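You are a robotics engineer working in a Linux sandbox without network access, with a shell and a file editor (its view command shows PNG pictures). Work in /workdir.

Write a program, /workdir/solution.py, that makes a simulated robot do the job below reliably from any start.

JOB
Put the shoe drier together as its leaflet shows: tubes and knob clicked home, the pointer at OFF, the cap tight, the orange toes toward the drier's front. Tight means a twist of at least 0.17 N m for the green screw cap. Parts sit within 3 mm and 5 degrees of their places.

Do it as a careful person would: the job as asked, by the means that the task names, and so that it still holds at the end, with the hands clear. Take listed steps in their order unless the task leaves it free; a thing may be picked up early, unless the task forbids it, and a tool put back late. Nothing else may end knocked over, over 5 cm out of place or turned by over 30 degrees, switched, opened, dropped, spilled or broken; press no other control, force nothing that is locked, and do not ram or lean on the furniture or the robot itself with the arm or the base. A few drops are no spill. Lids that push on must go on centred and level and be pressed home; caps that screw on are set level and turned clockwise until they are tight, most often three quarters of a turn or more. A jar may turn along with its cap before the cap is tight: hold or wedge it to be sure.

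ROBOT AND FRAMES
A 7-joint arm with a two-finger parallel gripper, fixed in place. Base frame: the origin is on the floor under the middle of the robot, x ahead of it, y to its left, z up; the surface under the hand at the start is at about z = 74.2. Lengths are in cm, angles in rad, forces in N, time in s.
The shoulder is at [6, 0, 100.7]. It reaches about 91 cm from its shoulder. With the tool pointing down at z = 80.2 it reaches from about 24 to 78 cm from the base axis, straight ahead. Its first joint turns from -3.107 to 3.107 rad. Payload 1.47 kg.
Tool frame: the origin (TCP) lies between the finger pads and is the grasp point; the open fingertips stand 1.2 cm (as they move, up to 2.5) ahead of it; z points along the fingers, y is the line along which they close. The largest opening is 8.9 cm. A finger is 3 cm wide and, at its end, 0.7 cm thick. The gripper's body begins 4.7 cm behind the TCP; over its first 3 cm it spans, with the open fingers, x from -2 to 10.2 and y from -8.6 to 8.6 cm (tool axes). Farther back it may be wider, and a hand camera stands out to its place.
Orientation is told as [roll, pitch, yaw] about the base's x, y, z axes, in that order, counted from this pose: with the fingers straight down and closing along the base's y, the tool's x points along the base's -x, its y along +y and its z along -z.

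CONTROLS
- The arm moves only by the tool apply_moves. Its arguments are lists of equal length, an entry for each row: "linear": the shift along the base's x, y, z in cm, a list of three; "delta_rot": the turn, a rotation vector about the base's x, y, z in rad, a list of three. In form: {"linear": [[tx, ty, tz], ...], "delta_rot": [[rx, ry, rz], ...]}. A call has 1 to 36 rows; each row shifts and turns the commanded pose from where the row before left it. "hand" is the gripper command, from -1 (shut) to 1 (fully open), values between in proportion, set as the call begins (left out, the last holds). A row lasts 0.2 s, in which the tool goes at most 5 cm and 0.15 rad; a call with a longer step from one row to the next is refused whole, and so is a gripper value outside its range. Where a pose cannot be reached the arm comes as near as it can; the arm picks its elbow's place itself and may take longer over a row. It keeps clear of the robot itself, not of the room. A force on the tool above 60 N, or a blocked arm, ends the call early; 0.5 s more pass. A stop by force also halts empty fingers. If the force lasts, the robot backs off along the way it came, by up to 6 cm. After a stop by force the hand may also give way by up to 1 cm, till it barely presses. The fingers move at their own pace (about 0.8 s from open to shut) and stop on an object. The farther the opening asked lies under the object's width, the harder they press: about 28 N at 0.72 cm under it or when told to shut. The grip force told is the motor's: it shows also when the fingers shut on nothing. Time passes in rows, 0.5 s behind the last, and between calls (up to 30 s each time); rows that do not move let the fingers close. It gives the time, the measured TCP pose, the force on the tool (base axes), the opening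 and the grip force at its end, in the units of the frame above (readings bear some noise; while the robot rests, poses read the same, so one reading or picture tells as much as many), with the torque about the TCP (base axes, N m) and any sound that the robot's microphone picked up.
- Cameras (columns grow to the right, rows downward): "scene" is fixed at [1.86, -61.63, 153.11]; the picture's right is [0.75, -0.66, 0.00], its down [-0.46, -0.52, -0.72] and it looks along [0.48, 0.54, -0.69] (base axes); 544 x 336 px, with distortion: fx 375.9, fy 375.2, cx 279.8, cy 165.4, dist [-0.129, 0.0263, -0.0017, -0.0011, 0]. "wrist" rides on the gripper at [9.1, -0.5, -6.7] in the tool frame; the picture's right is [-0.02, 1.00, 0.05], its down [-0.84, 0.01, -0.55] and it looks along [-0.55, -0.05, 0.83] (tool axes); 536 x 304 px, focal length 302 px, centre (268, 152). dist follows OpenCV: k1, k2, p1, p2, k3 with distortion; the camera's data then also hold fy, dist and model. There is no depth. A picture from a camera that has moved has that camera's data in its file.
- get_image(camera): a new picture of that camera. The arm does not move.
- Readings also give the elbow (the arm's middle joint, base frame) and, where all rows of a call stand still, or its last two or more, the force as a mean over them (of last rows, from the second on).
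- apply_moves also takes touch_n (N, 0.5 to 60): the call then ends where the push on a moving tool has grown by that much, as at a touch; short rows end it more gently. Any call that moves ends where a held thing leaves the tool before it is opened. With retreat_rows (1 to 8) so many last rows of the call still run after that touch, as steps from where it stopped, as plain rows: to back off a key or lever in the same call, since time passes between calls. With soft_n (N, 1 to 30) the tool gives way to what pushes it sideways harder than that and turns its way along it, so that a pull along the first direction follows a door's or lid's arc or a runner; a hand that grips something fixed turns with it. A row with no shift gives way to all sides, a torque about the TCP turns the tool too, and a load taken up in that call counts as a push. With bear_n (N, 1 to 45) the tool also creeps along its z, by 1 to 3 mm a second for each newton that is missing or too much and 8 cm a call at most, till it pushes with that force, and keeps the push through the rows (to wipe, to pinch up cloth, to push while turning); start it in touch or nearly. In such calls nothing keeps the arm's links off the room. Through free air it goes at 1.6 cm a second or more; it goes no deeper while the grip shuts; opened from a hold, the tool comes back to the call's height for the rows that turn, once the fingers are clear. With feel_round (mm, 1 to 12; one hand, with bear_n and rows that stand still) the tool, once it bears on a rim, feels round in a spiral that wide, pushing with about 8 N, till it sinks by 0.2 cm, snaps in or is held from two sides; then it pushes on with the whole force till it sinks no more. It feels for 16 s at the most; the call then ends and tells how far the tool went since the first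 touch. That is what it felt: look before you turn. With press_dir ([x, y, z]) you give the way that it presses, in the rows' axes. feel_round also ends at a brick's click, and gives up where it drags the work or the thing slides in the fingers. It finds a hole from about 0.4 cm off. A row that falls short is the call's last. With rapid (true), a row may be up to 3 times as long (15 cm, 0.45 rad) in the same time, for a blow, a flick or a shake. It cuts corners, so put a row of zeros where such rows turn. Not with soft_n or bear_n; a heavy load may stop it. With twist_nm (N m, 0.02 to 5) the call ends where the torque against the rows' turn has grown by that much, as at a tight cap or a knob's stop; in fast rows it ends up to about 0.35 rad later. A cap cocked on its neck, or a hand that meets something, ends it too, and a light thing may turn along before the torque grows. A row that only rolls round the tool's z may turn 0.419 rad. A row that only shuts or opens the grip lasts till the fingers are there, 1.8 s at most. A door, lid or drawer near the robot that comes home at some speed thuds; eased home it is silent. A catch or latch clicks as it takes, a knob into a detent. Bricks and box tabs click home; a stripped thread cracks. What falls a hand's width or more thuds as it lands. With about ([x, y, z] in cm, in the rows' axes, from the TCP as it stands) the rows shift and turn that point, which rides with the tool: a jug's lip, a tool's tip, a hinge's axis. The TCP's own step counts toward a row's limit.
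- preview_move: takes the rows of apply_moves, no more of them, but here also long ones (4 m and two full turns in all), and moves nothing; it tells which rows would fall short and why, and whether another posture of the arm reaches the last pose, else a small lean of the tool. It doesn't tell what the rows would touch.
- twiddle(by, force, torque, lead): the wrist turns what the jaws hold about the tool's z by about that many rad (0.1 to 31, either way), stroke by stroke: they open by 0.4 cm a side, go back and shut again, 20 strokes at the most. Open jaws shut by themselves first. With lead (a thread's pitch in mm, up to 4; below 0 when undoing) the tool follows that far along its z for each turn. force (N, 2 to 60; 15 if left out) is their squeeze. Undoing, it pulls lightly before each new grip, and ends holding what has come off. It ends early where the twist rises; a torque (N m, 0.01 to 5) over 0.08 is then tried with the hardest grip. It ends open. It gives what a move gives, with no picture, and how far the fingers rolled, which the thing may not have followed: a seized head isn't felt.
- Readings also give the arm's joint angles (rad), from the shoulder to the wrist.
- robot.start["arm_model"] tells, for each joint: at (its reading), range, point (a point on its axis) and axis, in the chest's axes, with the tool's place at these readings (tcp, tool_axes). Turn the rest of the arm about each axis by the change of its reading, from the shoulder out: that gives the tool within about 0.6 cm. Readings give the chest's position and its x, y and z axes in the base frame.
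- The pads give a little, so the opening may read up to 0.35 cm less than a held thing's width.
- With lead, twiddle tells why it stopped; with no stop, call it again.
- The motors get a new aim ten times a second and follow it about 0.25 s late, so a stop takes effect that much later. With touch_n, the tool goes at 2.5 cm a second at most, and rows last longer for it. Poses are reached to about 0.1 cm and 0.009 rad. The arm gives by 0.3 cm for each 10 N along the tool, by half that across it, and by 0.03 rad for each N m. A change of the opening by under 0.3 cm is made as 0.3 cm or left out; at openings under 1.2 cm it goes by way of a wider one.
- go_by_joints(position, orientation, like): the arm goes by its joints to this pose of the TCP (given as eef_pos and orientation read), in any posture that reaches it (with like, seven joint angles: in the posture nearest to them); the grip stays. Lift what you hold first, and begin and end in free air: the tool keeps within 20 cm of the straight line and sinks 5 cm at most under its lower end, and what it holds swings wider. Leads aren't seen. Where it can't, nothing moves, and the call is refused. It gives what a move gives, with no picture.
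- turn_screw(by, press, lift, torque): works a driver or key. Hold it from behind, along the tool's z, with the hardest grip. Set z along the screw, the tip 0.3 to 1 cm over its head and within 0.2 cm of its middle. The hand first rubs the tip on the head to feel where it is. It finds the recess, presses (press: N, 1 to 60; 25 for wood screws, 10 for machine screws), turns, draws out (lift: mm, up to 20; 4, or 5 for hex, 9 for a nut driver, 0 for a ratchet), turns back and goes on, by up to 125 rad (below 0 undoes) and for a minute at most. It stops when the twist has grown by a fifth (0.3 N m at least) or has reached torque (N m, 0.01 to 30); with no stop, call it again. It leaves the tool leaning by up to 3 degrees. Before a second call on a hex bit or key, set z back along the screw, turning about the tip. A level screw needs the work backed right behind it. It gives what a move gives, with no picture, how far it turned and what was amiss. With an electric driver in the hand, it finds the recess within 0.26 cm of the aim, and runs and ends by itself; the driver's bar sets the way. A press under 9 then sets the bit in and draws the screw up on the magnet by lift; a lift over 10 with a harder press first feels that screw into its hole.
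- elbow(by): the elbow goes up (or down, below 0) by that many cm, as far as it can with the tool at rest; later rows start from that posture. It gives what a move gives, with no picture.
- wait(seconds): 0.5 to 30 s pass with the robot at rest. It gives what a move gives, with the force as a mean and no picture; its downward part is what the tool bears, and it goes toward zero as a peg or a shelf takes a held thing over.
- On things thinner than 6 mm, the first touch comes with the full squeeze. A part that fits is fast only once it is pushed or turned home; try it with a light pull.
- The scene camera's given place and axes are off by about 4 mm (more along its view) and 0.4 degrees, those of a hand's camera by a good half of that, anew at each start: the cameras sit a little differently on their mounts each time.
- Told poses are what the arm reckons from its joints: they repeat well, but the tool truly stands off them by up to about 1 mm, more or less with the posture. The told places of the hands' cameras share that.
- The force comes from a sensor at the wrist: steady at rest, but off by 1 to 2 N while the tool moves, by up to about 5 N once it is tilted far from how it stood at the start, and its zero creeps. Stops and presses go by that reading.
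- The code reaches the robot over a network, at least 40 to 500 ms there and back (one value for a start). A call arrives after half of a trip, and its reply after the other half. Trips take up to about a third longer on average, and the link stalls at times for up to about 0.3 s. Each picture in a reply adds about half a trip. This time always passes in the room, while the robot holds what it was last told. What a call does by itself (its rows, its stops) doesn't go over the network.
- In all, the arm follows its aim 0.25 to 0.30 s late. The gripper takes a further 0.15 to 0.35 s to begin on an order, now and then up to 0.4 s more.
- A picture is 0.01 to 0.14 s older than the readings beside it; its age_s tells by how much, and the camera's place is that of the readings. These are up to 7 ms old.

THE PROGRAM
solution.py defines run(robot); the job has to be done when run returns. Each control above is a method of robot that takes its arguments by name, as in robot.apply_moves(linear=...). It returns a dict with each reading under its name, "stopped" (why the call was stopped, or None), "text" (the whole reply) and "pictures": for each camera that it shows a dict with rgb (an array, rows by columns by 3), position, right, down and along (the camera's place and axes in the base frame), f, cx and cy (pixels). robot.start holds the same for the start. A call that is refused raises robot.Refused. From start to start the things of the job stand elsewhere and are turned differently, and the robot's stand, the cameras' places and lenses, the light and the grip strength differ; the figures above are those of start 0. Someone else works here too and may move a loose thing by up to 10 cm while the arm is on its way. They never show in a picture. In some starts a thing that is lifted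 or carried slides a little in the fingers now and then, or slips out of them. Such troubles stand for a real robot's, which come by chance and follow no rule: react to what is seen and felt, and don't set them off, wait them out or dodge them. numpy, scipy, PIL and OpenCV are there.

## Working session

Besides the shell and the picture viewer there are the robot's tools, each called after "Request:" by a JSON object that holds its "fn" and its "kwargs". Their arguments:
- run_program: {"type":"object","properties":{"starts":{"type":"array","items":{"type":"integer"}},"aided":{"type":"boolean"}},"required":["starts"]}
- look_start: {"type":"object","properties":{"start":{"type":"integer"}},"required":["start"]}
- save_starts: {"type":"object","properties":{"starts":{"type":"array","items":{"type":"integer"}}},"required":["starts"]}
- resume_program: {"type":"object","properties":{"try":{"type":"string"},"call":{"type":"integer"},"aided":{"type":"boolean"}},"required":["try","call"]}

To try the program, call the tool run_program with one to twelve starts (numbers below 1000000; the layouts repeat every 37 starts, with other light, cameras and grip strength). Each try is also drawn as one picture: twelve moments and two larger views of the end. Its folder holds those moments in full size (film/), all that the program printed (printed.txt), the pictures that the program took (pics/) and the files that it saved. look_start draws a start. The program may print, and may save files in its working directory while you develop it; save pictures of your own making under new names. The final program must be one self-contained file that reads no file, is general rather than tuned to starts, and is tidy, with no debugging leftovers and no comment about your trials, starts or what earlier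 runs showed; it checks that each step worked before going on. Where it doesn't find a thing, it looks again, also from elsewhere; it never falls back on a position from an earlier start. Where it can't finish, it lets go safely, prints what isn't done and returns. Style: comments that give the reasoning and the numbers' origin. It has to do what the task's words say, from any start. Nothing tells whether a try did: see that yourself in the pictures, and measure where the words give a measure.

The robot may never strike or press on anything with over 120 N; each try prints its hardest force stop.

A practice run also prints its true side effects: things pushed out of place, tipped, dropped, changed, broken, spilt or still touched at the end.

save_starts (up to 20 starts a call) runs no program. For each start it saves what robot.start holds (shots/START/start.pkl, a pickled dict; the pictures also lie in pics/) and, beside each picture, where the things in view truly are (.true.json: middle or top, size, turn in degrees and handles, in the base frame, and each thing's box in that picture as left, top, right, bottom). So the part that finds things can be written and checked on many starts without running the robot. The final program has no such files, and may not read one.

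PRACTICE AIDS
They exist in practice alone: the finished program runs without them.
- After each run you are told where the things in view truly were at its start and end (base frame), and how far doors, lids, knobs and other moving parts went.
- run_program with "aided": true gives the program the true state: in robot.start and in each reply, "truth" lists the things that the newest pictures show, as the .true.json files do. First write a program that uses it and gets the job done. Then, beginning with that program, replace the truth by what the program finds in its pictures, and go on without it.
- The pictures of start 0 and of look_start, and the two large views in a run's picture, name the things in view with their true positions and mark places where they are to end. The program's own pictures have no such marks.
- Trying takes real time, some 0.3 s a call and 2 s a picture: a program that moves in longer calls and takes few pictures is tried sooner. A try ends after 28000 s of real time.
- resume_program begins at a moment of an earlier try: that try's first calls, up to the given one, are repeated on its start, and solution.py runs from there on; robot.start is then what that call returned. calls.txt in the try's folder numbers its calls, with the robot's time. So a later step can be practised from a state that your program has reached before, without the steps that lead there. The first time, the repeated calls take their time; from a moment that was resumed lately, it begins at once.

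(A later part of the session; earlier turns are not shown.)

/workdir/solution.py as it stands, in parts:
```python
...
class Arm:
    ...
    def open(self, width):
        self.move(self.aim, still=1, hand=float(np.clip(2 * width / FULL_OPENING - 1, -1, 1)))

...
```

```bash
cd /workdir && sed -n 1370,1830p solution.py
```

```text
class Obstacles:
    """Points on everything that the arm must not touch."""

    def __init__(self, known, clutter, table):
        self.points, self.table = np.r_[known, clutter], table
        self.berth = np.r_[np.zeros(len(known)), np.full(len(clutter), CLUTTER_BERTH)]

    def clearance(self, joints, opening, held=None):
        """The least gap (ROOMY at most) to the hand, the forearm and a Part held in the tool's frame."""
        tool, elbow, wrist = forward(joints)
        gaps = [ROOMY]
        bodies = [(tool, np.r_[finger_boxes(opening), BODY_BOXES])]
        for pose, boxes in bodies + ([(tool @ held.pose, held.kind.box)] if held else []):
            local, pad = pose.local(self.points), ROOMY + CLUTTER_BERTH
            near = ((local > boxes[:, 0].min(0) - pad) & (local < boxes[:, 1].max(0) + pad)).all(1)
            gaps.append((box_distance(local[near], boxes) - self.berth[near]).min(initial=ROOMY))
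        high = self.points[:, 2] > min(elbow[2], wrist[2]) - LINK_RADIUS - ROOMY - CLUTTER_BERTH
        to_forearm = segment_distance(self.points[high], elbow, wrist) - LINK_RADIUS - self.berth[high]
        return min(*gaps, to_forearm.min(initial=ROOMY))

    def corridor(self, poses, opening):
        """For a straight run through these poses: a cost, and the joints at the first; None if it is barred."""
        options = []
        for swing in SWINGS:
            postures = list(itertools.takewhile(lambda q: q is not None, (posture(pose, swing) for pose in poses)))
            if len(postures) == len(poses) and np.ptp(postures, axis=0).max() < 1:
                gap = min(self.clearance(joints, opening) for joints in postures)
                if gap > 0.1:
                    options.append((2 * abs(swing) + 2 * max(0.0, 1.2 - gap), postures[0]))
                break
        return options[0] if options else None

    def leeway(self, joints, opening, held):
        """The clearance, with that from the table and from the robot's own body."""
        tool, elbow, wrist = forward(joints)
        low = (tool @ held.pose)(held.kind.vertices)[:, 2].min() if held else math.inf
        return min(self.clearance(joints, opening, held), min(low, lowest(tool, opening)) - self.table,
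                   body_gap(tool, elbow, wrist) + ROOMY)

    def route(self, start, goal, opening, held):
        """The lowest clear way between two (pose, joints): straight on, or up, across and down."""
        ends = [(pose.t, self.leeway(joints, opening, held)) for pose, joints in (start, goal)]
        level = max(start[0].t[2], goal[0].t[2])
        most, best = -math.inf, None
        for z in [0.0, *np.arange(level, 128, 4)]:
            hoisted = [within_reach(pose.raised(z - pose.t[2])) for pose, _ in (start, goal) if pose.t[2] < z - 1]
            if None in hoisted:
                continue
            stops, spare = [start, *hoisted, goal], 0.0
            for (_, a), (_, b) in zip(stops, stops[1:]):
                # Roughly every 2 cm of the hand's way: lever arms of the joints, in cm.
                count = 3 + int(np.abs(b - a) @ [60, 50, 50, 40, 25, 25, 12] / 2.5)
                for joints in np.linspace(a, b, count)[1:]:
                    if spare > most:
                        # Close to either end, no more room is asked for than there is at that end.
                        place, gap = forward(joints)[0].t, self.leeway(joints, opening, held)
                        wanted = min(ROOMY, *(room + 0.2 * norm((place - end)[:2]) for end, room in ends)) - 0.2
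                        spare = min(spare, gap - wanted) if gap > min(0.0, wanted) - 0.5 else -math.inf
            if spare > most:
                most, best = spare, stops[1:]
            if spare >= 0:
                break
        if best is None:
            raise Trouble("there is no clear way for the hand")
        return best


# ---------------------------------------------------------------------------------------------
# Choosing grasps
# ---------------------------------------------------------------------------------------------

# Ways to hold each part, the best first: the axis along which the fingers close, the y and z of the
# point that lies between the pads, and how far the fingertips reach past that point.
GRIPS = {
    "cedar": [("any", 0, 3.1, 0.6), ("any", 0, 2.2, 1.0)],
    "filter": [("x", 0, 5.4, 0.8), ("y", 0, 5.4, 0.8), ("y", 0, 3.2, 1.2)],
    "knob": [("any", 0, 1.05, 0.6), ("any", 0, 1.45, 0.4), ("any", 0, 0.3, 0.4)],
    "cap": [("any", 0, 1.8, 0.8), ("any", 0, 0.9, 0.8)],
    "short tube": [("y", 0, 5.8, 1.4), ("x", 0, 5.8, 1.4)],
    "long tube": [("y", 0, 10.8, 1.4), ("x", 0, 10.8, 1.4)],
    "blue nozzle": [("y", 0, 5.2, 1.6), ("x", 0, 5.2, 1.6)],
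    "orange nozzle": [("x", -1.0, 5.8, 1.6), ("y", 0, 1.3, 0.8), ("x", -2.3, 7.3, 1.0)],
}
# Under this height on the part the fingers would meet the base, the neck or the tube when it is home.
LOWEST_FINGER = {"cedar": 2.45, "filter": 4.3, "knob": 0.4, "cap": 0.6, "short tube": 2.9, "long tube": 2.9,
                 "blue nozzle": 0.3, "orange nozzle": 0.3}
HOVER = 1.2  # cm between a part and its seat, at least, when the hand arrives: the part may have slid
PLAY = 2.2   # cm by which the fingers open wider than a part to take it
RELEASE = 1.0  # and to let it go; more could brush a neighbour
STEEPEST = 1.35  # rad from the vertical; slanted farther, the wrist comes too near the table

# `hold` is the tool's pose in the part's frame; `back` is the way along the fingers that frees them of
# the part, and `lift` the way up that frees the part of a pocket.
Grasp = namedtuple("Grasp", "cost hold lean width opening back lift")
Plan = namedtuple("Plan", "cost part grasp pick_joints goal")


def fingertips(hold, width):
    return hold(box_corners(finger_boxes(width)[[0, 4]]))


def grasps(part, scale, floor):
    """The ways to take a part as it lies on its floor."""
    kind, pose = part
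    fallen, lift = pose.tilt > 0.3, max(3.0, floor + 1.5 - pose.t[2])
    level = math.atan2(pose.R[2, 1], pose.R[2, 0]) if abs(pose.R[2, 2]) < 0.95 else 0.0
    yaws = {"y": [0, math.pi], "x": [math.pi / 2, -math.pi / 2], "any": level + np.radians(range(0, 360, 30))}
    found = []
    for rank, (axis, y, z, past) in enumerate(GRIPS[kind.name]):
        # A slanted finger's low corner clears the floor only if the part lies near that corner.
        pads = [(0.0, past * scale), *itertools.product((0.6, -0.6, 1.1, -1.1), (0.7, 0.3) if fallen else (0.5,))]
        pads += [(0.0, 0.3), (1.1, 0.0), (-1.1, 0.0)] if fallen else []
        # The orange nozzle's rounded flanks also hold in a hand that is canted sideways, which reaches farther out.
        cants = (0.0, 0.17, -0.17, 0.33, -0.33) if (kind.name, rank) == ("orange nozzle", 0) else (0.0,)
        leans = np.radians(np.arange(-180, 180, 5 if fallen else 7.5))
        for yaw, lean, cant in itertools.product(yaws[axis], leans, cants):
            axes = rot_z(yaw) @ rot_y(lean) @ rot([cant, 0, 0]) @ TOOL_DOWN
            slant = math.acos(np.clip(-(pose.R @ axes)[2, 2], -1, 1))
            if slant > (STEEPEST if fallen else 1.1) or abs((pose.R @ axes)[2, 1]) > 0.35:
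                continue
            for aside, depth in pads[:3] if cant else pads:
                tips = Pose(axes, scale * np.array([0, y, z]) + axes @ [aside, 0, depth])
                skin = tips.local(kind.skin)
                between = skin[(np.abs(skin[:, 0]) < 1.5) & (skin[:, 2] < 0.05)]
                if len(between) < 4 or pose(tips.t)[2] - 1.5 * math.sin(slant) < floor:
                    continue
                if abs(between[:, 1].max() + between[:, 1].min()) > 0.4:  # one finger would meet the toe and tip it
                    continue
                width = 2 * np.abs(between[between[:, 2] > -3.8, 1]).max(initial=0.5)
                opening = min(FULL_OPENING, 2 * np.abs(between[:, 1]).max() + PLAY)
                hold = tips.backed(tip_ahead(width))
                if (lowest(pose @ hold, width, opening) > floor
                        and box_distance(hold.local(kind.skin), BODY_BOXES).min() > 0.3):
                    cost = 2 * rank + 2.5 * abs(aside) + 8 * max(0.0, 0.5 - depth) + (slant if fallen else 4 * slant)
                    cost += 8 * abs(cant)
                    found.append(Grasp(cost, hold, lean, width, opening, 1.2 - between[:, 2].min(), lift))
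    return found


def way_to_take(obstacles, pose, grasp):
    tool = pose @ grasp.hold
    return obstacles.corridor([tool.backed(grasp.back + 1), tool, tool.raised(grasp.lift)], grasp.opening)


def choose(options, obstacles, part, goals, joints):
    """The cheapest Plan whose grasp is free at the part and at one of the goals, or None.

    goals(grasp) gives (cost, pose of the part, height from which it comes down).
    """
    best = None
    for grasp in options:
        if best and grasp.cost > best.cost:
            break
        targets = goals(grasp)
        pick = targets and way_to_take(obstacles, part.pose, grasp)
        for extra, goal, drop in targets if pick else ():
            cost = grasp.cost + pick[0] + extra + 0.1 * abs(pick[1][6] - joints[6])
            tool = goal @ grasp.hold
            if best and cost > best.cost:
                continue
            place = obstacles.corridor([tool.raised(drop), tool, tool.backed(grasp.back)], grasp.width + RELEASE)
            if place:
                cost += place[0] + 0.1 * abs(pick[1][6] - place[1][6])
                if best is None or cost < best.cost:
                    best = Plan(cost, part, grasp, pick[1], goal)
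    return best


def fitting_goals(arm, bench, step):
    """For choose(): the ways round in which a grasp can bring the step's part to its seat."""
    kind, seat = bench.kinds[step.name], bench.base @ bench.seat(step, step.stop)
    drop = (step.rim - step.stop) * bench.scale + HOVER
    turns = kind.twins if kind.two_way else [0]
    rims = bench.base(BASE_RIMS[0][::8] * bench.scale)

    def goals(grasp):
        if (abs(grasp.lean) > (0.01 if kind.round else 0.55) or abs(grasp.hold.R[2, 1]) > 0.01
                or fingertips(grasp.hold, grasp.width)[:, 2].min() < LOWEST_FINGER[kind.name] * bench.scale):
            return []
        found = []
        for goal in (seat.turned(turn * UP, seat.t) for turn in turns):
            tool = goal.raised(drop) @ grasp.hold
            if arm.would_see(tool, goal.raised(drop).t):  # lining up needs the part's foot and the base in view
                seen = np.mean([arm.would_see(tool, point) for point in rims])
                found.append((3 * max(0.0, 0.7 - seen), goal, drop))
        return found

    return goals


def shortfall(kind, rest, grasp):
    """How far over this resting pose the grasp has to let the part go, as a fingertip meets the mat first.
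    A squat part may fall a few mm; None if it is more."""
    tool = rest @ grasp.hold
    if -tool.R[2, 2] < math.cos(STEEPEST) or abs(tool.R[2, 1]) > 0.35:
        return None
    fall = max(0.0, -lowest(tool, grasp.width, grasp.opening))
    return fall if fall <= (0.35 if kind.round else 0.0) else None


def resting_goals(bench, part, state):
    """For choose(): free places on the mat at which a grasp can put a part UPRIGHT, or else LYING in such a
    way that a second grasp can stand it up."""
    kind, obstacles = part.kind, bench.obstacles(but=part)
    free = [(cost, Pose(rot_z(azimuth(spot) + yaw), spot)) for cost, spot in bench.free_spots(part.pose.t, obstacles)
            for yaw in np.radians(range(0, 360, 45))]
    # From its back, the orange nozzle needs more of a turn than the hand has room for. Let go short of upright,
    # it rights itself or rocks on onto its toe, from where it is easy to stand up.
    tilts = (0.0, 0.1, 0.2, 0.3, 0.4) if kind.name == "orange nozzle" else (0.0,)
    uprights = [(12 * tilt, kind.resting(rot([-tilt, 0, 0]))) for tilt in tilts]
    rests = [(rest, [(cost + extra, place) for cost, place in free]) for extra, rest in uprights if state == UPRIGHT]
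    for rest in kind.attitudes(LYING) if state == LYING else ():
        seconds = [grasp._replace(cost=grasp.cost + extra) for grasp in grasps(Part(kind, rest), bench.scale, 0.0)
                   for extra, upright in uprights if shortfall(kind, upright, grasp) is not None]
        onward = {}  # the best second grasp for each way that the hand can be turned
        for grasp in sorted(seconds, key=lambda g: g.cost):
            if len(onward) < 8:
                onward.setdefault(grasp.hold.R.tobytes(), grasp)
        usable = [(cost, place, next((g for g in onward.values() if way_to_take(obstacles, place @ rest, g)), None))
                  for cost, place in free]
        places = [(cost + grasp.cost, place) for cost, place, grasp in usable if grasp]
        rests += [(kind.resting(rest.R @ rot_z(turn)), places) for turn in kind.twins]

    def goals(grasp):
        falls = [shortfall(kind, rest, grasp) for rest, _ in rests]
        return [(cost + 8 * fall, place @ rest, 2.0) for (rest, places), fall in zip(rests, falls) if fall is not None
                for cost, place in places]

    return goals


def drag_plan(bench, part):
    """For a part that is hemmed in or far out: the pose and joints with the shut fingers behind it or, failing
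    that, on its back, and the shift that draws it into the open. None if there is no room even for that."""
    obstacles, skin, middle = bench.obstacles(but=part), part.pose(part.kind.skin), part.pose(part.kind.middle)
    back, floor = np.r_[middle[:2], skin[norm((skin - middle)[:, :2]) < 2.4, 2].max()], bench.floor_under(part)
    walls = cKDTree(obstacles.points[obstacles.points[:, 2] > skin[:, 2].min() + 0.5, :2])
    hand, options = np.r_[finger_boxes(0.0), BODY_BOXES], []
    for heading, length in itertools.product(np.radians(range(0, 360, 20)), (3.5, 7.0)):
        shift = length * rot_z(heading)[:, 0]
        gaps = [walls.query((skin + share * shift)[:, :2])[0].min() for share in np.linspace(0, 1, 7)]
        if (min(gaps) < min(gaps[0], 1.0) or bench.floor(middle + shift) != floor
                or floor == bench.table and not FINE.value(bench.mat, middle + 1.5 * shift)):
            continue
        gain = min(gaps[-1], 5.0) - 0.3 * stretch(middle + shift)
        for lean, turn in itertools.product((0.0, 0.25, 0.5, 0.75), np.radians(range(0, 360, 90))):
            axes = rot_z(heading) @ rot_y(lean) @ rot_z(turn) @ TOOL_DOWN
            tips = fingertips(Pose(axes, np.zeros(3)), 0.0)
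            tool = Pose(axes, back - tips[tips[:, 2] < tips[:, 2].min() + 0.01].mean(0))
            behind = (tool.raised(floor + 0.4 - back[2]).shifted(-far * unit(shift)) for far in np.arange(2, 10, 0.5))
            rake = next((pose for pose in behind if box_distance(pose.local(skin), hand).min() > 0.4), None)
            options += [(2 * lean - gain, rake, shift)] if rake else []
            options += [(2 * lean - gain + 4, tool, shift)]  # the mat may hold it better than the fingertips do
    for _, tool, shift in sorted(options, key=lambda option: option[0]):
        way = obstacles.corridor([tool.raised(HOVER), tool, tool.shifted(shift)], 0.0)
        if way:
            return tool, way[1], shift
    return None


def pressing_pose(top, obstacles, tool, spins):
    """An upright pose, or nearly so, with the shut fingertips on this point, and its joints.

    Under load the hand creeps outward. On a part that `spins`, the fingertips' edge is therefore laid along
    that way, so that the creep points at the part's axis.
    """
    options = []
    for lean, turn in itertools.product((0.0, 0.15, 0.3), np.radians(range(-180, 180, 15))):
        pose = Pose(rot_z(azimuth(top)) @ rot_y(-lean) @ rot_z(turn) @ TOOL_DOWN, top).backed(tip_ahead(0))
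        way = obstacles.corridor([pose.raised(HOVER), pose], 0.0)
        if way:
            cost = way[0] + 10 * lean + 0.15 * norm(rot_vector(pose.R @ tool.R.T)) + 4 * spins * abs(math.sin(turn))
            options.append((cost, pose, way[1]))
    if not options:
        raise Trouble("there is no room to press it home")
    return min(options, key=lambda option: option[0])[1:]


# ---------------------------------------------------------------------------------------------
# Looking round with the hand camera
# ---------------------------------------------------------------------------------------------

SURVEY_HEIGHT = 122.0  # of the camera; the fingertips then pass 6 cm over the tallest thing
SAFE_HEIGHT = 109.0    # of the TCP: clear of everything on the table
OVER_DRIER = 115.0     # from here the camera sees the whole drier, nozzles and all
BASE_TOP = 80.0        # about; the true height is fitted
# Rings of the survey: the camera's distance from the shoulder, its outward pitch, and azimuths (degrees).
RINGS = [(72, 0.0, (-50, -30, -10, 10, 30, 50)), (56, 0.0, (56, 28, 0, -28, -56)), (43, -0.15, (-52, -18, 18, 52))]
WIDER_RINGS = [(64, 0.1, (-80, -60, -40, -20, 0, 20, 40, 60, 80)), (48, -0.1, (75, 45, 15, -15, -45, -75))]
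WIDEST = 1.8  # rad to either side; farther round, the hand would be behind the robot
YAWS = np.radians(np.arange(0, 360, 6))


def rise(arm):
    """Straight up to the safe height, and inward only as far as the arm's length demands."""
    while arm.aim.t[2] < SAFE_HEIGHT - 1:
        stop = within_reach(arm.aim.raised(min(12.0, SAFE_HEIGHT - arm.aim.t[2])))
        if stop and norm(forward((arm.joints + stop[1]) / 2)[0].t - (arm.aim.t + stop[0].t) / 2) < 2:
            arm.swing(*stop)
        else:  # a change of posture would swing the hand aside
            arm.glide(arm.aim.raised(4))


def views_from(arm, poses):
    """Pictures from these high poses, or from as near to them as the arm gets."""
    rise(arm)
    views = []
    for stop in filter(None, map(within_reach, poses)):
        arm.swing(*stop)
        views.append(arm.look())
    return views


def survey(arm, heading, rings):
    """Overlapping pictures from above, over a sector round the heading."""
    pitch = math.atan2(-arm.mount.R[0, 2], arm.mount.R[2, 2])
    side = 1 if azimuth(arm.tool.t) < heading else -1
    poses = []
    for distance, outward, angles in rings:
        for angle in np.clip(heading + side * np.radians(angles), -WIDEST, WIDEST):
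            axes = rot_z(angle + math.pi) @ rot_y(pitch + outward) @ TOOL_DOWN
            poses.append(Pose(axes, polar(distance, angle, SURVEY_HEIGHT) - axes @ arm.mount.t))
    return views_from(arm, poses)


def round_about(point, z):
    """Four upright tool poses at this height, from which the slanting camera sees a point from all sides."""
    turned = [rot_z(azimuth(point) + math.pi + turn) @ TOOL_DOWN for turn in (-2.3, -0.8, 0.8, 2.3)]
    return [Pose(axes, np.r_[point[:2], z] + 0.2 * (z - point[2]) * axes[:, 0]) for axes in turned]


def search_base(views, near, z, scales):
    """The base's rough pose and scale, and the view that shows it best; the views nearest to a point come first."""
    spotted = []
    for view in sorted(views, key=lambda v: norm(v.camera.t - near)):
        middle = view.on_level(view.centre[None], z)[0]
        spotted.append((*spot_base(view, Grid(middle - 36, middle + 36, 0.4), z, scales, YAWS), view))
        if spotted[-1][0] > 0.45 and len(spotted) > 1:
            break
    return max(spotted, key=lambda s: s[0])[1:]


def find_base(arm):
    """Finds the base, and on it the kit's scale and the hand camera's errors. Gives a Bench and the views taken."""
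    scene = View(arm.robot.get_image(camera="scene")["pictures"]["scene"], Lens())
    guess = spot_base(scene, Grid((15, -75), (85, 75), 0.5), BASE_TOP, [1.0], YAWS)[1].t
    views, freedom = [], (2, 2, 2, 0, 0, 0.1)
    for heading, rings in ((azimuth(guess), RINGS), (0.0, WIDER_RINGS)):
        views += survey(arm, heading, rings)
        pose, scale, view = search_base(views, guess, BASE_TOP, (0.94, 1.0, 1.06))
        fit = fit_pose(pose, [view], base_matcher(scale), (8, 5, 3), freedom)
        views += views_from(arm, round_about(fit.pose.t, SAFE_HEIGHT))
        showing = [v for v in views if v.shows(v.project(fit.pose(BASE_RIMS[0] * scale))).mean() > 0.6] or [view]
        for reaches in ((12, 10, 8, 6, 4, 3), (6, 4, 3, 2), (2, 1.5, 1.5)):
            fit = fit_pose(fit.pose, showing, base_matcher(scale), reaches, freedom, calibrate=True)
            scale *= fit.growth
        if fit.support > 0.8:
            balance(views, fit.pose, scale)
            return Bench(fit.pose, scale), views
        arm.lens.error[:] = 0
        for view in views:
            view.correct()
    raise Trouble("the drier's base is not to be seen")


def find_drier(bench, views):
    """Finds the base again, with what is on it by now, wherever it may have been moved."""
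    if bench.refit_base(best_views(views, bench.base.t) or views):
        return
    known, bench.base = bench.base, search_base(views, bench.base.t, bench.base.t[2], [bench.scale])[0]
    if not bench.refit_base(best_views(views, bench.base.t) or views):
        bench.base = known
        raise Trouble("the drier's base is not to be seen")


# ---------------------------------------------------------------------------------------------
# Handling one part
# ---------------------------------------------------------------------------------------------

# The seats' chamfers take a part from about 0.15 cm off, and the arm lands up to 0.1 cm off its aim. Further
# tries go mostly along the hand's x, which the camera sees worst and the fingers do not fix.
TRIES = [[(0, 0), (0, 0), (0.17, 0), (-0.17, 0)],
         [(0, 0), (0, 0.15), (0, -0.15), (0.34, 0), (-0.34, 0)],
         [(0, 0), (0.2, 0.15), (-0.2, -0.15), (-0.2, 0.15), (0.2, -0.15)]]
CHAMFER = 0.3         # cm; a part that has sunk deeper is past its seat's mouth
PUSHES = 11, 18, 25   # N; the filter has so little play that it may rub with 15
HARDEST_PRESS = 50.0  # N; push fits take up to about 42, and the arm stops itself at 60
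TIGHT = 0.45          # N m; the job asks for 0.17, and the seal alone can rub with 0.3 before the cap is down
THREAD_LEAD = 0.048   # cm for each rad
BUMP = 8.0            # N; tilting the hand changes the sensor's reading by up to 5


class Hand:
    """Fetches parts and fits them."""

    def __init__(self, arm, bench):
        self.arm, self.bench = arm, bench
        self.held = None   # a Part, in the tool's frame
        self.grasp = None  # the Grasp, as long as the fingers are round a part
        self.bias = 0.0    # by how much higher the fingertips feel the drier than the camera sees it

    def in_hand(self):
        return Part(self.held.kind, self.arm.tool @ self.held.pose)

    def travel(self, goal, joints=None):
        arm = self.arm
        joints = any_posture(goal) if joints is None else joints
        if joints is None:
            raise Trouble("the place is out of reach")
        arm.tare()
        for stop in self.bench.obstacles().route((arm.aim, arm.joints), (goal, joints), arm.opening, self.held):
            arm.swing(*stop)
            if norm(arm.force) > BUMP:
                raise Trouble("the hand met something on its way")

    def look_at_base(self):
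        """A picture by which the base's pose is brought up to date: it is light, and shifts as it is worked on."""
        view = self.arm.look()
        if not self.bench.refit_base([view], [self.in_hand()] if self.held else []):
            raise Trouble("the base is no longer where it was seen")
        return view

    # ----- Taking and leaving -----

    def inspect(self, part):
        """Looks for a loose part anew, from close by: from afar the two ends of a fallen one look much alike."""
        arm, bench, middle = self.arm, self.bench, part.pose(part.kind.middle)
        obstacles, views = bench.obstacles(), []
        for poses in zip(*(round_about(middle, middle[2] + height) for height in (14, 19, 24, 30))):
            stops = [(pose, joints) for pose, joints in filter(None, map(within_reach, poses))
                     if arm.would_see(pose, middle) and obstacles.clearance(joints, FULL_OPENING) >= ROOMY]
            if stops:
                self.travel(*stops[0])
                arm.open(FULL_OPENING)
                views.append(arm.look())
        bench.unsure.discard(part)
        if len(views) < 2:  # it cannot be seen any better than it was
            return
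        bench.loose.remove(part)
        scores = bench.search(part.kind.name, 1, views, True, [part], Grid(middle - 8, middle + 8, FINE.cell))
        if max(scores, default=0) < (POSSIBLE + LIKELY) / 2:
            bench.mistaken.append(part)
            raise Trouble("from close by, it is not where it seemed to be")
        bench.unsure.discard(bench.loose[-1])

    def drag(self, part, tool, joints, shift):
        """Draws a part along its floor with the shut fingers; slowly, as it may wedge under them."""
        arm, bench = self.arm, self.bench
        arm.shut()
        self.travel(tool.raised(HOVER), joints)
        arm.glide(arm.trimmed(arm.aim), still=2)
        arm.tare()
        if arm.touch(arm.aim.raised(bench.floor_under(part) + 0.3 - lowest(arm.tool, 0.0)), 3, step=0.15):
            arm.lean(6)
        arm.move(arm.aim.shifted(shift), step=0.2, touch_n=10)
        arm.glide(arm.aim.shifted(-0.5 * unit(shift)).backed(3), step=0.5)
        bench.loose.remove(part)
        bench.loose.append(Part(part.kind, part.pose.shifted(shift)))
        bench.unsure.add(bench.loose[-1])

    def pick(self, plan, insist):
```

```bash
cd /workdir && sed -n 1830,2297p solution.py
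```

```text
    def pick(self, plan, insist):
        """With `insist`, a place just confirmed from above is trusted even if the close look is unclear."""
        arm, bench, kind, grasp = self.arm, self.bench, plan.part.kind, plan.grasp
        ready = (plan.part.pose @ grasp.hold).backed(grasp.back + 1)
        # It may have been moved a little: a slanted hand goes below its top only after seeing it in its place.
        dip = plan.part.pose(kind.vertices)[:, 2].max() + 1 - lowest(ready, grasp.opening)
        above = within_reach(ready.raised(dip)) if dip > 0 else None
        wary = above and arm.would_see(above[0], plan.part.pose(kind.middle))
        for stop in [above] * bool(wary) + [(ready, plan.pick_joints)]:
            self.travel(*stop)
            arm.open(grasp.opening)
            pose = bench.refit_loose(plan.part, arm.look())
            if pose is None and not insist:
                raise Trouble("it is no longer where it was seen")
        tool = (pose or plan.part.pose) @ grasp.hold
        arm.glide(arm.trimmed(tool.backed(grasp.back)))
        self.grasp = grasp
        if arm.touch(arm.aim.backed(-grasp.back), 6, step=0.4):
            if norm(arm.tool.t - tool.t) > 0.5:  # on the last few mm, it is the floor
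                raise Trouble("the fingers met something on their way to it")
            arm.glide(arm.aim.raised(0.1))
        self.grip()
        # The pads centre the part and square it up; only along them does the hand's small error remain.
        self.held = Part(kind, grasp.hold.inverse().shifted(arm.tool.local(tool.t) * [1, 0, 1]))
        bench.loose.remove(plan.part)
        arm.glide(arm.aim.raised(grasp.lift), step=1.0)

    def grip(self):
        self.arm.shut()
        if abs(self.arm.opening - self.grasp.width) > 1.1:  # on curved flanks the pads may bear elsewhere
            raise Trouble("the fingers did not close on it as planned")

    def let_go(self):
        """Opens the fingers a little and draws them off what they are round."""
        arm, grasp = self.arm, self.grasp
        self.held = self.grasp = None
        if arm.opening < grasp.opening - 0.3:
            arm.open(max(arm.opening, grasp.width) + RELEASE)
        arm.glide(arm.aim.backed(grasp.back), step=1.0)

    def put_down(self, goal):
        """Sets the held part down on the mat."""
        arm, part = self.arm, Part(self.held.kind, goal)
        self.travel(goal.raised(2) @ self.held.pose.inverse())
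        if not arm.touch(arm.aim.raised(-3), 3, step=0.2):
            raise Trouble("the mat was not felt under it")
        self.bench.loose.append(part)
        self.bench.unsure.add(part)  # it may rock or roll as it is let go
        self.let_go()

    def set_aside(self):
        """Draws the held part out of wherever it is, and puts it on a free place."""
        arm, bench, hold = self.arm, self.bench, self.held.pose.inverse()
        arm.move(arm.aim.raised(5), step=1.0)
        if not bench.refit_base([arm.look()], [self.in_hand()]):  # it may now stand on what was a free place
            views = views_from(arm, round_about(bench.base.t, OVER_DRIER))
            for view in views:
                view.clear = view.without([(self.held.kind, view.tool @ self.held.pose)])
            find_drier(bench, views)
        obstacles, options = bench.obstacles(), []
        for state in (UPRIGHT, LYING):
            for cost, goal, drop in resting_goals(bench, self.in_hand(), state)(self.grasp):
                tool = goal @ hold
                way = obstacles.corridor([tool.raised(drop), tool, tool.backed(self.grasp.back)], arm.opening + RELEASE)
                if way:
                    options.append((cost + way[0], goal))
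            if options:
                return self.put_down(min(options, key=lambda option: option[0])[1])
        raise Trouble("there is no free place to put it")

    def leave_here(self):
        """The last resort: the held part is lowered onto whatever is under it, so that it does not fall."""
        arm = self.arm
        arm.move(arm.aim.raised(self.bench.table - arm.aim.t[2]), step=0.4, touch_n=3)
        self.let_go()

    # ----- Setting a part into its seat. `mouth` is its pose there, in the base's frame. -----

    def over(self, mouth, height, offset=(0.0, 0.0)):
        """The tool's pose that holds the part this high over the mouth, shifted along the hand's x and y."""
        tool = (self.bench.base @ mouth).raised(height) @ self.held.pose.inverse()
        return tool.shifted(offset[0] * np.cross(UP, tool.R[:, 1]) + offset[1] * tool.R[:, 1])

    def depth(self, mouth):
        return (self.bench.base @ mouth).t[2] - self.in_hand().pose.t[2]

    def gauge(self, ledge, aside):
        """Measures how the part sits in the fingers, since it may have slid or swivelled on the way.

        The slanting camera cannot tell a slide along the fingers from a shift across them, so the part is
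        first lowered onto its seat's rim, which gives its height. It is set `aside` toward one finger,
        where the touch cannot swivel it.
        """
        arm, kind = self.arm, self.held.kind
        if arm.touch(arm.trimmed(self.over(ledge, 0.6, aside)), 3, step=0.15):
            arm.glide(arm.aim.raised(0.5))
        view = self.look_at_base()
        arm.glide(arm.trimmed(self.over(ledge, -self.depth(ledge), aside)))
        if not arm.touch(arm.aim.raised(-1.8), 2.5, step=0.1):
            raise Trouble("the rim of its seat was not felt")
        felt = view.tool @ arm.tool.inverse() @ self.in_hand().pose.raised(self.depth(ledge))
        arm.glide(arm.aim.raised(0.7))
        # The pads square up every part but the orange nozzle, whose flanks are rounded.
        skew = 0.012 if kind.name == "orange nozzle" else 0.003
        # A wide search finds a swivelled part but may be misled by shadows: it counts only if it is plainly better.
        # The round parts are so squat that their outline does not tell a swivel.
        fits = [fit_pose(felt, [view], part_matcher(kind, count=400), reaches,
                         (0.1, 0.06, 0.01, 0.003, skew if kind.round else swivel, skew), view.tool.backed(-1))
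                for reaches, swivel in (((2, 2, 1.5), 0.02), ((14, 10, 7, 5, 3, 2, 1.5), 0.08))]
        fit = fits[1] if fits[1].support > fits[0].support + 0.08 else fits[0]
        pose = with_pointer(kind, fit.pose if fit.support > 0.6 else felt, [view])
        self.held = Part(kind, view.tool.inverse() @ pose)

    def sink(self, mouth, depth):
        """Lowers the part for as long as it gets on, and tells whether that is this deep."""
        arm, reached, pushes = self.arm, 0.0, list(PUSHES)
        enough = max(depth - 0.2, 0.6 * depth)
        while True:
            arm.touch(arm.aim.raised(self.depth(mouth) - depth - 0.5), 5, step=0.15)
            gain, reached = self.depth(mouth) - reached, self.depth(mouth)
            if reached > enough:
                return True
            if gain < CHAMFER < reached and len(pushes) > 1:  # it is in the hole, and merely tight
                pushes.pop(0)
            elif gain < 0.07:
                return False
            for _ in range(pushes[0] // 3):  # the chamfer or the hole guides it; each step adds some 3 N
                if self.depth(mouth) < enough:
                    arm.lean(pushes[0], pliant=True)

    def insert(self, step, goal):
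        arm, bench = self.arm, self.bench
        mouth, ledge = (Pose(bench.base.R.T @ goal.R, bench.seat(step, z).t) for z in (step.mouth, step.rim))
        # A dark foot is held toward the camera, so that it shows against the white top and not against its hole.
        # The cap has 0.45 cm of play round the cedar block.
        aside = (0.9 if step.rim == 0 else 0.0, 1.0 if step.name == "cap" else 0.6)
        high = self.over(ledge, 3.0, aside)
        self.travel(high if any_posture(high) is not None else self.over(ledge, HOVER, aside))
        for offsets in TRIES:
            self.look_at_base()
            self.gauge(ledge, aside)
            if norm(rot_vector(self.over(ledge, 0).R @ arm.tool.R.T)) > 0.5:  # from afar, the pointer was misjudged
                self.travel(self.over(ledge, 3.0))
            arm.glide(arm.trimmed(self.over(ledge, 0.5)), still=2)
            arm.tare()
            self.look_at_base()
            for again, offset in enumerate(offsets):
                start = arm.trimmed(self.over(mouth, 0.35, offset))  # trimmed by where the last try landed
                if again:
                    arm.glide(arm.aim.raised(max(0.4, start.t[2] + 0.2 - arm.aim.t[2])), step=0.5)
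                if not arm.touch(start, 4, step=0.2) and self.sink(mouth, (step.mouth - step.stop) * bench.scale):
                    return
            arm.glide(arm.aim.raised(self.depth(ledge) + HOVER), step=0.5)
            arm.glide(arm.trimmed(self.over(ledge, HOVER, aside)))
        raise Trouble("it does not go into its seat")

    # ----- Making it fast -----

    def snapped(self):
        """A catch snaps as it takes, and pops if it comes off again."""
        return [sound for sound in self.arm.sounds if sound in ("snap", "pop")][-1:] == ["snap"]

    def poise(self, step):
        """Brings the shut fingers over the step's part. Gives the tool's pose in which they touch it if it is home."""
        arm, bench = self.arm, self.bench
        top = bench.base(bench.seat(step, step.home).t) + bench.kinds[step.name].height * UP
        tool, joints = pressing_pose(top, bench.obstacles(but=step), arm.aim, spins=step.name == "knob")
        self.travel(tool.raised(HOVER), joints)
        arm.shut()
        arm.tare()
        return tool

    def touch_top(self, tool):
        """How far the part under the poised fingers stands proud of its home; -inf if none is felt."""
        arm = self.arm
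        felt = arm.touch(arm.trimmed(tool.raised(-0.6)), 3, step=0.15)
        proud = arm.tool.t[2] - tool.t[2] if felt else -math.inf
        arm.glide(arm.aim.raised(3))
        return proud

    def feels_seated(self, step, height):
        """Whether the step's part is there, and no higher than this."""
        return -0.3 < self.touch_top(self.poise(step)) - self.bias < (height - step.home) * self.bench.scale + 0.27

    def press(self, step):
        """Pushes on the part's top, harder and harder, until it snaps in. The filter has no catch, but may stick.

        The first 15 N or so come in one go: under a light push, the loose knob can rattle round on its shaft.
        """
        arm, tool, catch = self.arm, self.poise(step), step.name in SNAPPING
        hardest = HARDEST_PRESS if catch else PUSHES[-1]
        contact = arm.trimmed(tool.raised((step.stop - step.home) * self.bench.scale))
        arm.glide(pushed(contact, -0.5))
        arm.touch(pushed(contact, 1.3), 30, step=0.5)
        for _ in range(20):
            if self.snapped() or not 3 < arm.force[2] < hardest - 2:
                break
            arm.lean(hardest)
        arm.glide(pushed(contact, -0.5), step=0.5, still=2)
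        proud = self.touch_top(tool)
        if catch and not self.snapped() or abs(proud) > 0.6:
            raise Trouble("it did not go home")
        self.bias = np.clip(proud, -0.25, 0.25)

    def straddle(self, step, tips):
        """Brings the upright, open fingers round the step's round part, their tips this high over its foot."""
        arm, (kind, pose) = self.arm, self.bench.fitted_part(step)
        width = 2 * kind.sections[0, 1]
        tool = Pose(rot_z(hand_yaw(arm.aim)) @ TOOL_DOWN, pose.t).raised(tips + tip_ahead(width))
        self.grasp = Grasp(0, None, 0, width, width + RELEASE, kind.height - tips + 1.5, 0)
        arm.open(width + RELEASE)
        arm.glide(arm.trimmed(tool.raised(arm.tool.t[2] - tool.t[2])))
        if arm.touch(arm.trimmed(tool), 6, step=0.4):
            raise Trouble("the fingers met something on their way to it")

    def room_to_turn(self, step, sign):
        """How far the upright hand can turn about the step's part, clockwise (sign -1) or the other way."""
        arm, obstacles = self.arm, self.bench.obstacles(but=step)

        def free(turn):
            joints = arm.joints - sign * turn * np.eye(7)[6]  # the last joint turns against the hand's yaw
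            inward = abs(joints[6]) < max(1.7, abs(arm.joints[6]))
            return inward and obstacles.clearance(joints, self.grasp.opening) > 0.1

        return max(itertools.takewhile(free, np.arange(0.1, 4.7, 0.1)), default=0.0)

    def pointer_error(self, step):
        """By how much the knob's pointer is turned from OFF, as seen from just over the knob."""
        if self.arm.opening < 3:  # nearly shut fingers hide the knob
            self.arm.open(4)
        view = self.look_at_base()
        error = pointer_turn(*self.bench.fitted_part(step), [view])
        if error is None:
            raise Trouble("its pointer is not to be seen")
        return error

    def point_knob(self, step):
        """Turns the knob to OFF. That has to be done while it sits loose: once clicked home, it no longer turns."""
        arm = self.arm
        for tolerance in np.radians([1.5, 2, 2.5, 3.5]):
            error = self.pointer_error(step)
            if abs(error) < tolerance:
                return
            self.straddle(step, 0.5)
            if abs(arm.joints[6] + error) > JOINT_HIGH[6]:  # the last joint would come to its end: begin farther back
                arm.glide(arm.aim.turned(error * UP, arm.aim.t))
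            self.grip()
            arm.glide(arm.aim.turned(-error * UP, arm.aim.t), turn=0.05)
            self.let_go()
        raise Trouble("its pointer does not stay at OFF")

    def screw(self, step):
        """Screws the cap down stroke by stroke, and tightens it."""
        arm = self.arm
        self.straddle(step, 0.75)
        clockwise = self.room_to_turn(step, -1)
        stroke = min(clockwise + self.room_to_turn(step, 1), 3.0)
        if stroke < 0.5:
            raise Trouble("there is no room to turn it")
        start = arm.aim.turned(max(0.0, stroke - clockwise) * UP, arm.aim.t)
        for _ in range(math.ceil(20 / stroke)):  # the thread is less than two turns long
            arm.glide(start, still=2)
            arm.tare()
            self.grip()
            arm.lean(7)
            end = arm.aim.turned(-stroke * UP, arm.aim.t).raised(-THREAD_LEAD * stroke)
            if arm.move(end, turn=0.1, twist_nm=0.1) and self.tighten():
                break
            arm.open(self.grasp.opening)
        else:
            raise Trouble("it does not get tight")
        self.let_go()
        if not self.feels_seated(step, step.home):
            raise Trouble("it is tight but not down")

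    def tighten(self):
        """Turns on in small steps, as a stopped stroke springs back. Pushing down keeps the base from turning along."""
        arm, twists = self.arm, []
        for _ in range(3):
            arm.lean(14)
        while len(twists) < 40 and max(twists, default=0) < TIGHT:
            arm.glide(arm.aim.turned(-0.015 * UP, arm.tool.t), still=2)
            twists.append(arm.twist)
        return twists[-1] >= TIGHT or np.mean(twists[-4:]) > 0.21  # pads that slip short of TIGHT have done enough


# ---------------------------------------------------------------------------------------------
# The job
# ---------------------------------------------------------------------------------------------

PATIENCE = 8   # so many troubles with one step, and the job is given up
AWKWARD = 8.0  # a plan that costs more has a weak grip or little room: two easy moves may be better
DETOUR = 3.0   # the cost of such a second move; it grows with each grasp, so that detours come to an end


class Job:
    def __init__(self, robot):
        self.arm = Arm(robot)
        self.bench = self.hand = None
        self.todo, self.flaws = list(STEPS), []
        self.upset = set()  # kinds of which one may have fallen
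        # A fit to a picture that shows too little can fail numerically; that too is a reason to look again.
        self.mishaps = (Trouble, robot.Refused, ValueError, IndexError, cv2.error)
        self.failed = []    # tool poses of this step's grasps that came to nothing

    def take_stock(self, views):
        """Finds the loose parts and the clutter; looks from more places if a part is missing."""
        bench, steps = self.bench, [step for step in self.todo if step not in self.bench.fitted]
        if not bench.find_parts(views, steps, self.upset):
            views = views + survey(self.arm, azimuth(bench.base.t), WIDER_RINGS)
            bench.find_parts(views, steps, self.upset)
        bench.map_clutter(views)

    def check_nozzles(self):
        """Looks at the drier from all sides. Only the nozzles are not held fast, so only they can have come off."""
        bench = self.bench
        views = views_from(self.arm, round_about(bench.base.t, OVER_DRIER))
        find_drier(bench, views)
        for step in [step for step in bench.fitted if "nozzle" in step.name]:
            if not bench.looks_seated(step, views):
                self.forget(step)
        return views

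    def forget(self, step):
        """The step's part is not in its seat after all."""
        del self.bench.fitted[step]
        self.todo = [other for other in STEPS if other in self.todo or other is step]
        self.upset.add(step.name)

    def recover(self, turn):
        """After a trouble nothing is taken for granted: everything is looked for anew, `turn` rad farther round."""
        arm, bench = self.arm, self.bench
        self.free_hand()
        views = survey(arm, azimuth(bench.base.t) + turn, RINGS)
        find_drier(bench, views)
        views += self.check_nozzles()
        for step in self.todo[:1]:  # its part may sit in the seat, if only by having dropped into it
            bench.fitted[step] = step.stop
            if not (bench.looks_seated(step, views[-4:])
                    and ("nozzle" in step.name or self.hand.feels_seated(step, step.stop))):
                self.forget(step)
        self.take_stock(views)

    def plan(self, part, goals):
        bench = self.bench

        def penalty(grasp):
            tool = part.pose @ grasp.hold
            return 1.5 * sum(norm(tool.t - bad.t) < 1 and norm(rot_vector(tool.R @ bad.R.T)) < 0.3
                             for bad in self.failed)

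        options = [grasp._replace(cost=grasp.cost + penalty(grasp))
                   for grasp in grasps(part, bench.scale, bench.floor_under(part))]
        return choose(sorted(options, key=lambda g: g.cost), bench.obstacles(but=part), part, goals, self.arm.joints)

    def take(self, plan, insist):
        self.failed.append(plan.part.pose @ plan.grasp.hold)
        self.hand.pick(plan, insist)

    def rearrange(self, parts, insist):
        """Stands one of these parts up on a free place; failing that, lays or drags it where it is easier to take."""
        plans = []
        for state in (UPRIGHT, LYING):
            if all(plan.cost > AWKWARD for plan in plans):
                plans += filter(None, (self.plan(part, resting_goals(self.bench, part, state)) for part in parts))
        if plans:
            plan = min(plans, key=lambda p: p.cost + DETOUR * max(1, len(self.failed)) * (p.goal.tilt > 0.3))
            self.take(plan, insist)
            return self.hand.put_down(plan.goal)
        for part in parts:
            plan = drag_plan(self.bench, part)
            if plan:
                return self.hand.drag(part, *plan)
        raise Trouble("there is no way to take it")

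    def fetch(self, step, insist):
        """Takes a part for the step so that it can be fitted, and gives its pose in the seat.

        One that has fallen over, stands far out or is hemmed in is rearranged first.
        """
        bench = self.bench
        for _ in range(10):
            parts = sorted((part for part in bench.loose if part.kind.name == step.name), key=lambda p: p.pose.tilt)
            if not parts:
                raise Trouble("it is not to be seen")
            unsure, goals = [part for part in parts if part in bench.unsure], fitting_goals(self.arm, bench, step)
            plans = [self.plan(part, goals) for part in parts if part.pose.tilt < 0.3 and part not in unsure]
            if any(plans):
                plan = min(filter(None, plans), key=lambda p: p.cost)
                self.take(plan, insist)
                return plan.goal
            if unsure:
                self.hand.inspect(unsure[0])
            else:
                self.rearrange(parts, insist)
        raise Trouble("there is no grasp that reaches its seat")

    def install(self, step, insist):
        bench, hand = self.bench, self.hand
        if step not in bench.fitted:
            goal = self.fetch(step, insist)
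            self.arm.sounds.clear()
            hand.insert(step, goal)
            bench.fitted[step] = step.stop
            hand.let_go()
            if not bench.looks_seated(step, [hand.look_at_base()]):
                raise Trouble("it is not seen in its seat")
        if step.name == "knob" and not hand.snapped():
            hand.point_knob(step)
        if step.name in (*SNAPPING, "filter"):
            hand.press(step)
        if step.name == "knob" and abs(hand.pointer_error(step)) > np.radians(5):
            self.flaws.append("the pointer at OFF")  # the light base would come up with the knob: it has to stay
        if step.name == "cap":
            hand.screw(step)
        bench.fitted[step] = step.home

    def free_hand(self):
        """Leaves the hand empty and open, high over the table."""
        arm, hand = self.arm, self.hand
        try:
            if hand.held:
                arm.shut()
                if arm.opening > 0.5:
                    hand.set_aside()
        except self.mishaps:
            if hand.held and arm.opening > 0.5:
                hand.leave_here()
        if hand.grasp:
            hand.let_go()
        rise(arm)
        arm.open(FULL_OPENING)

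    def work(self):
        self.bench, views = find_base(self.arm)
        self.hand = Hand(self.arm, self.bench)
        self.take_stock(views)
        troubles = 0
        for _ in range(4 * PATIENCE):
            try:
                if troubles:
                    self.recover(0.12 * (troubles % 3 - 1))
                while self.todo:
                    self.install(self.todo[0], insist=troubles > 1)
                    self.todo.pop(0)
                    troubles, self.failed = 0, []
                self.free_hand()
                self.check_nozzles()
                if not self.todo:
                    return
                raise Trouble("it has come off again")
            except self.mishaps as trouble:
                print(f"{self.todo[0].name if self.todo else 'last look'}: {trouble}")
                troubles += 1
                self.upset.update(step.name for step in self.todo[:1])
                if troubles == PATIENCE:
                    break
        self.free_hand()


def run(robot):
    job = Job(robot)
    try:
        job.work()
    except job.mishaps as trouble:
        print(trouble)
    left = job.flaws + [step.name for step in job.todo]
    print("Not done: " + ", ".join(left) if left else "The shoe drier is put together.")
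```

```bash
cd /workdir && cat build.sh && tail -c 200 src/50_finding.py | cat -A | tail -4; tail -c 120 src/40_views.py | cat -A | tail -4; head -3 src/60_arm.py | cat -A | cut -c1-40; head -3 src/70_bench.py | cat -A | cut -c1-40
```

```text
#!/bin/bash
# prog.py keeps the notes (offline tools, dev runs); the final solution.py has them stripped
cd /workdir; cat src/*.py > prog.py; printf '\n\ndef note(*words):\n    pass\n' >> prog.py
if [ "$1" = dev ]; then cat prog.py dev.py > solution.py; else cat src/*.py | grep -vE '^\s*note\(' > solution.py; fi
 (seen == 0), (1, 3, 3)).cumsum(0)  # unseen counts as taken$
    taken = (total.max(0) > 0.2) & worktop$
    return ndimage.grey_opening(np.where(taken, heights[total.argmax(0)] + 1, 0), size=(3, 3))$
$
$
    return match$
$
$
# --------------------------------------
# Driving the arm$
# --------------------------------------
# --------------------------------------
# What is known about the table, and mov
# --------------------------------------
```

```bash
cd /workdir && echo >> src/50_finding.py && ./build.sh && python3 -m py_compile solution.py && diff solution.py clean_044.py; python3 - <<'E'
import re
L=open('/workdir/solution.py').read().split('\n')
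for i,l in enumerate(L):
    if (l.startswith('def ') or l.startswith('class ')) and not (L[i-1]=='' and L[i-2]==''): print('blank',i+1,l)
    if l.rstrip()!=l: print('trail',i+1)
    if i>2 and L[i]==L[i-1]==L[i-2]=='' : print('3blank',i+1)
E
grep -n "open(\|import \|print(" solution.py | grep -v "arm.open\|self.open\|def open"
```

```text
1026d1025
< 
blank 461 class Lens:
13:import itertools
14:import math
15:import re
16:from collections import namedtuple
18:import cv2
19:import numpy as np
20:from scipy import ndimage
21:from scipy.spatial import ConvexHull, cKDTree
22:from scipy.spatial.transform import Rotation
23:from scipy.stats import theilslopes
2283:                print(f"{self.todo[0].name if self.todo else 'last look'}: {trouble}")
2296:        print(trouble)
2298:    print("Not done: " + ", ".join(left) if left else "The shoe drier is put together.")
```

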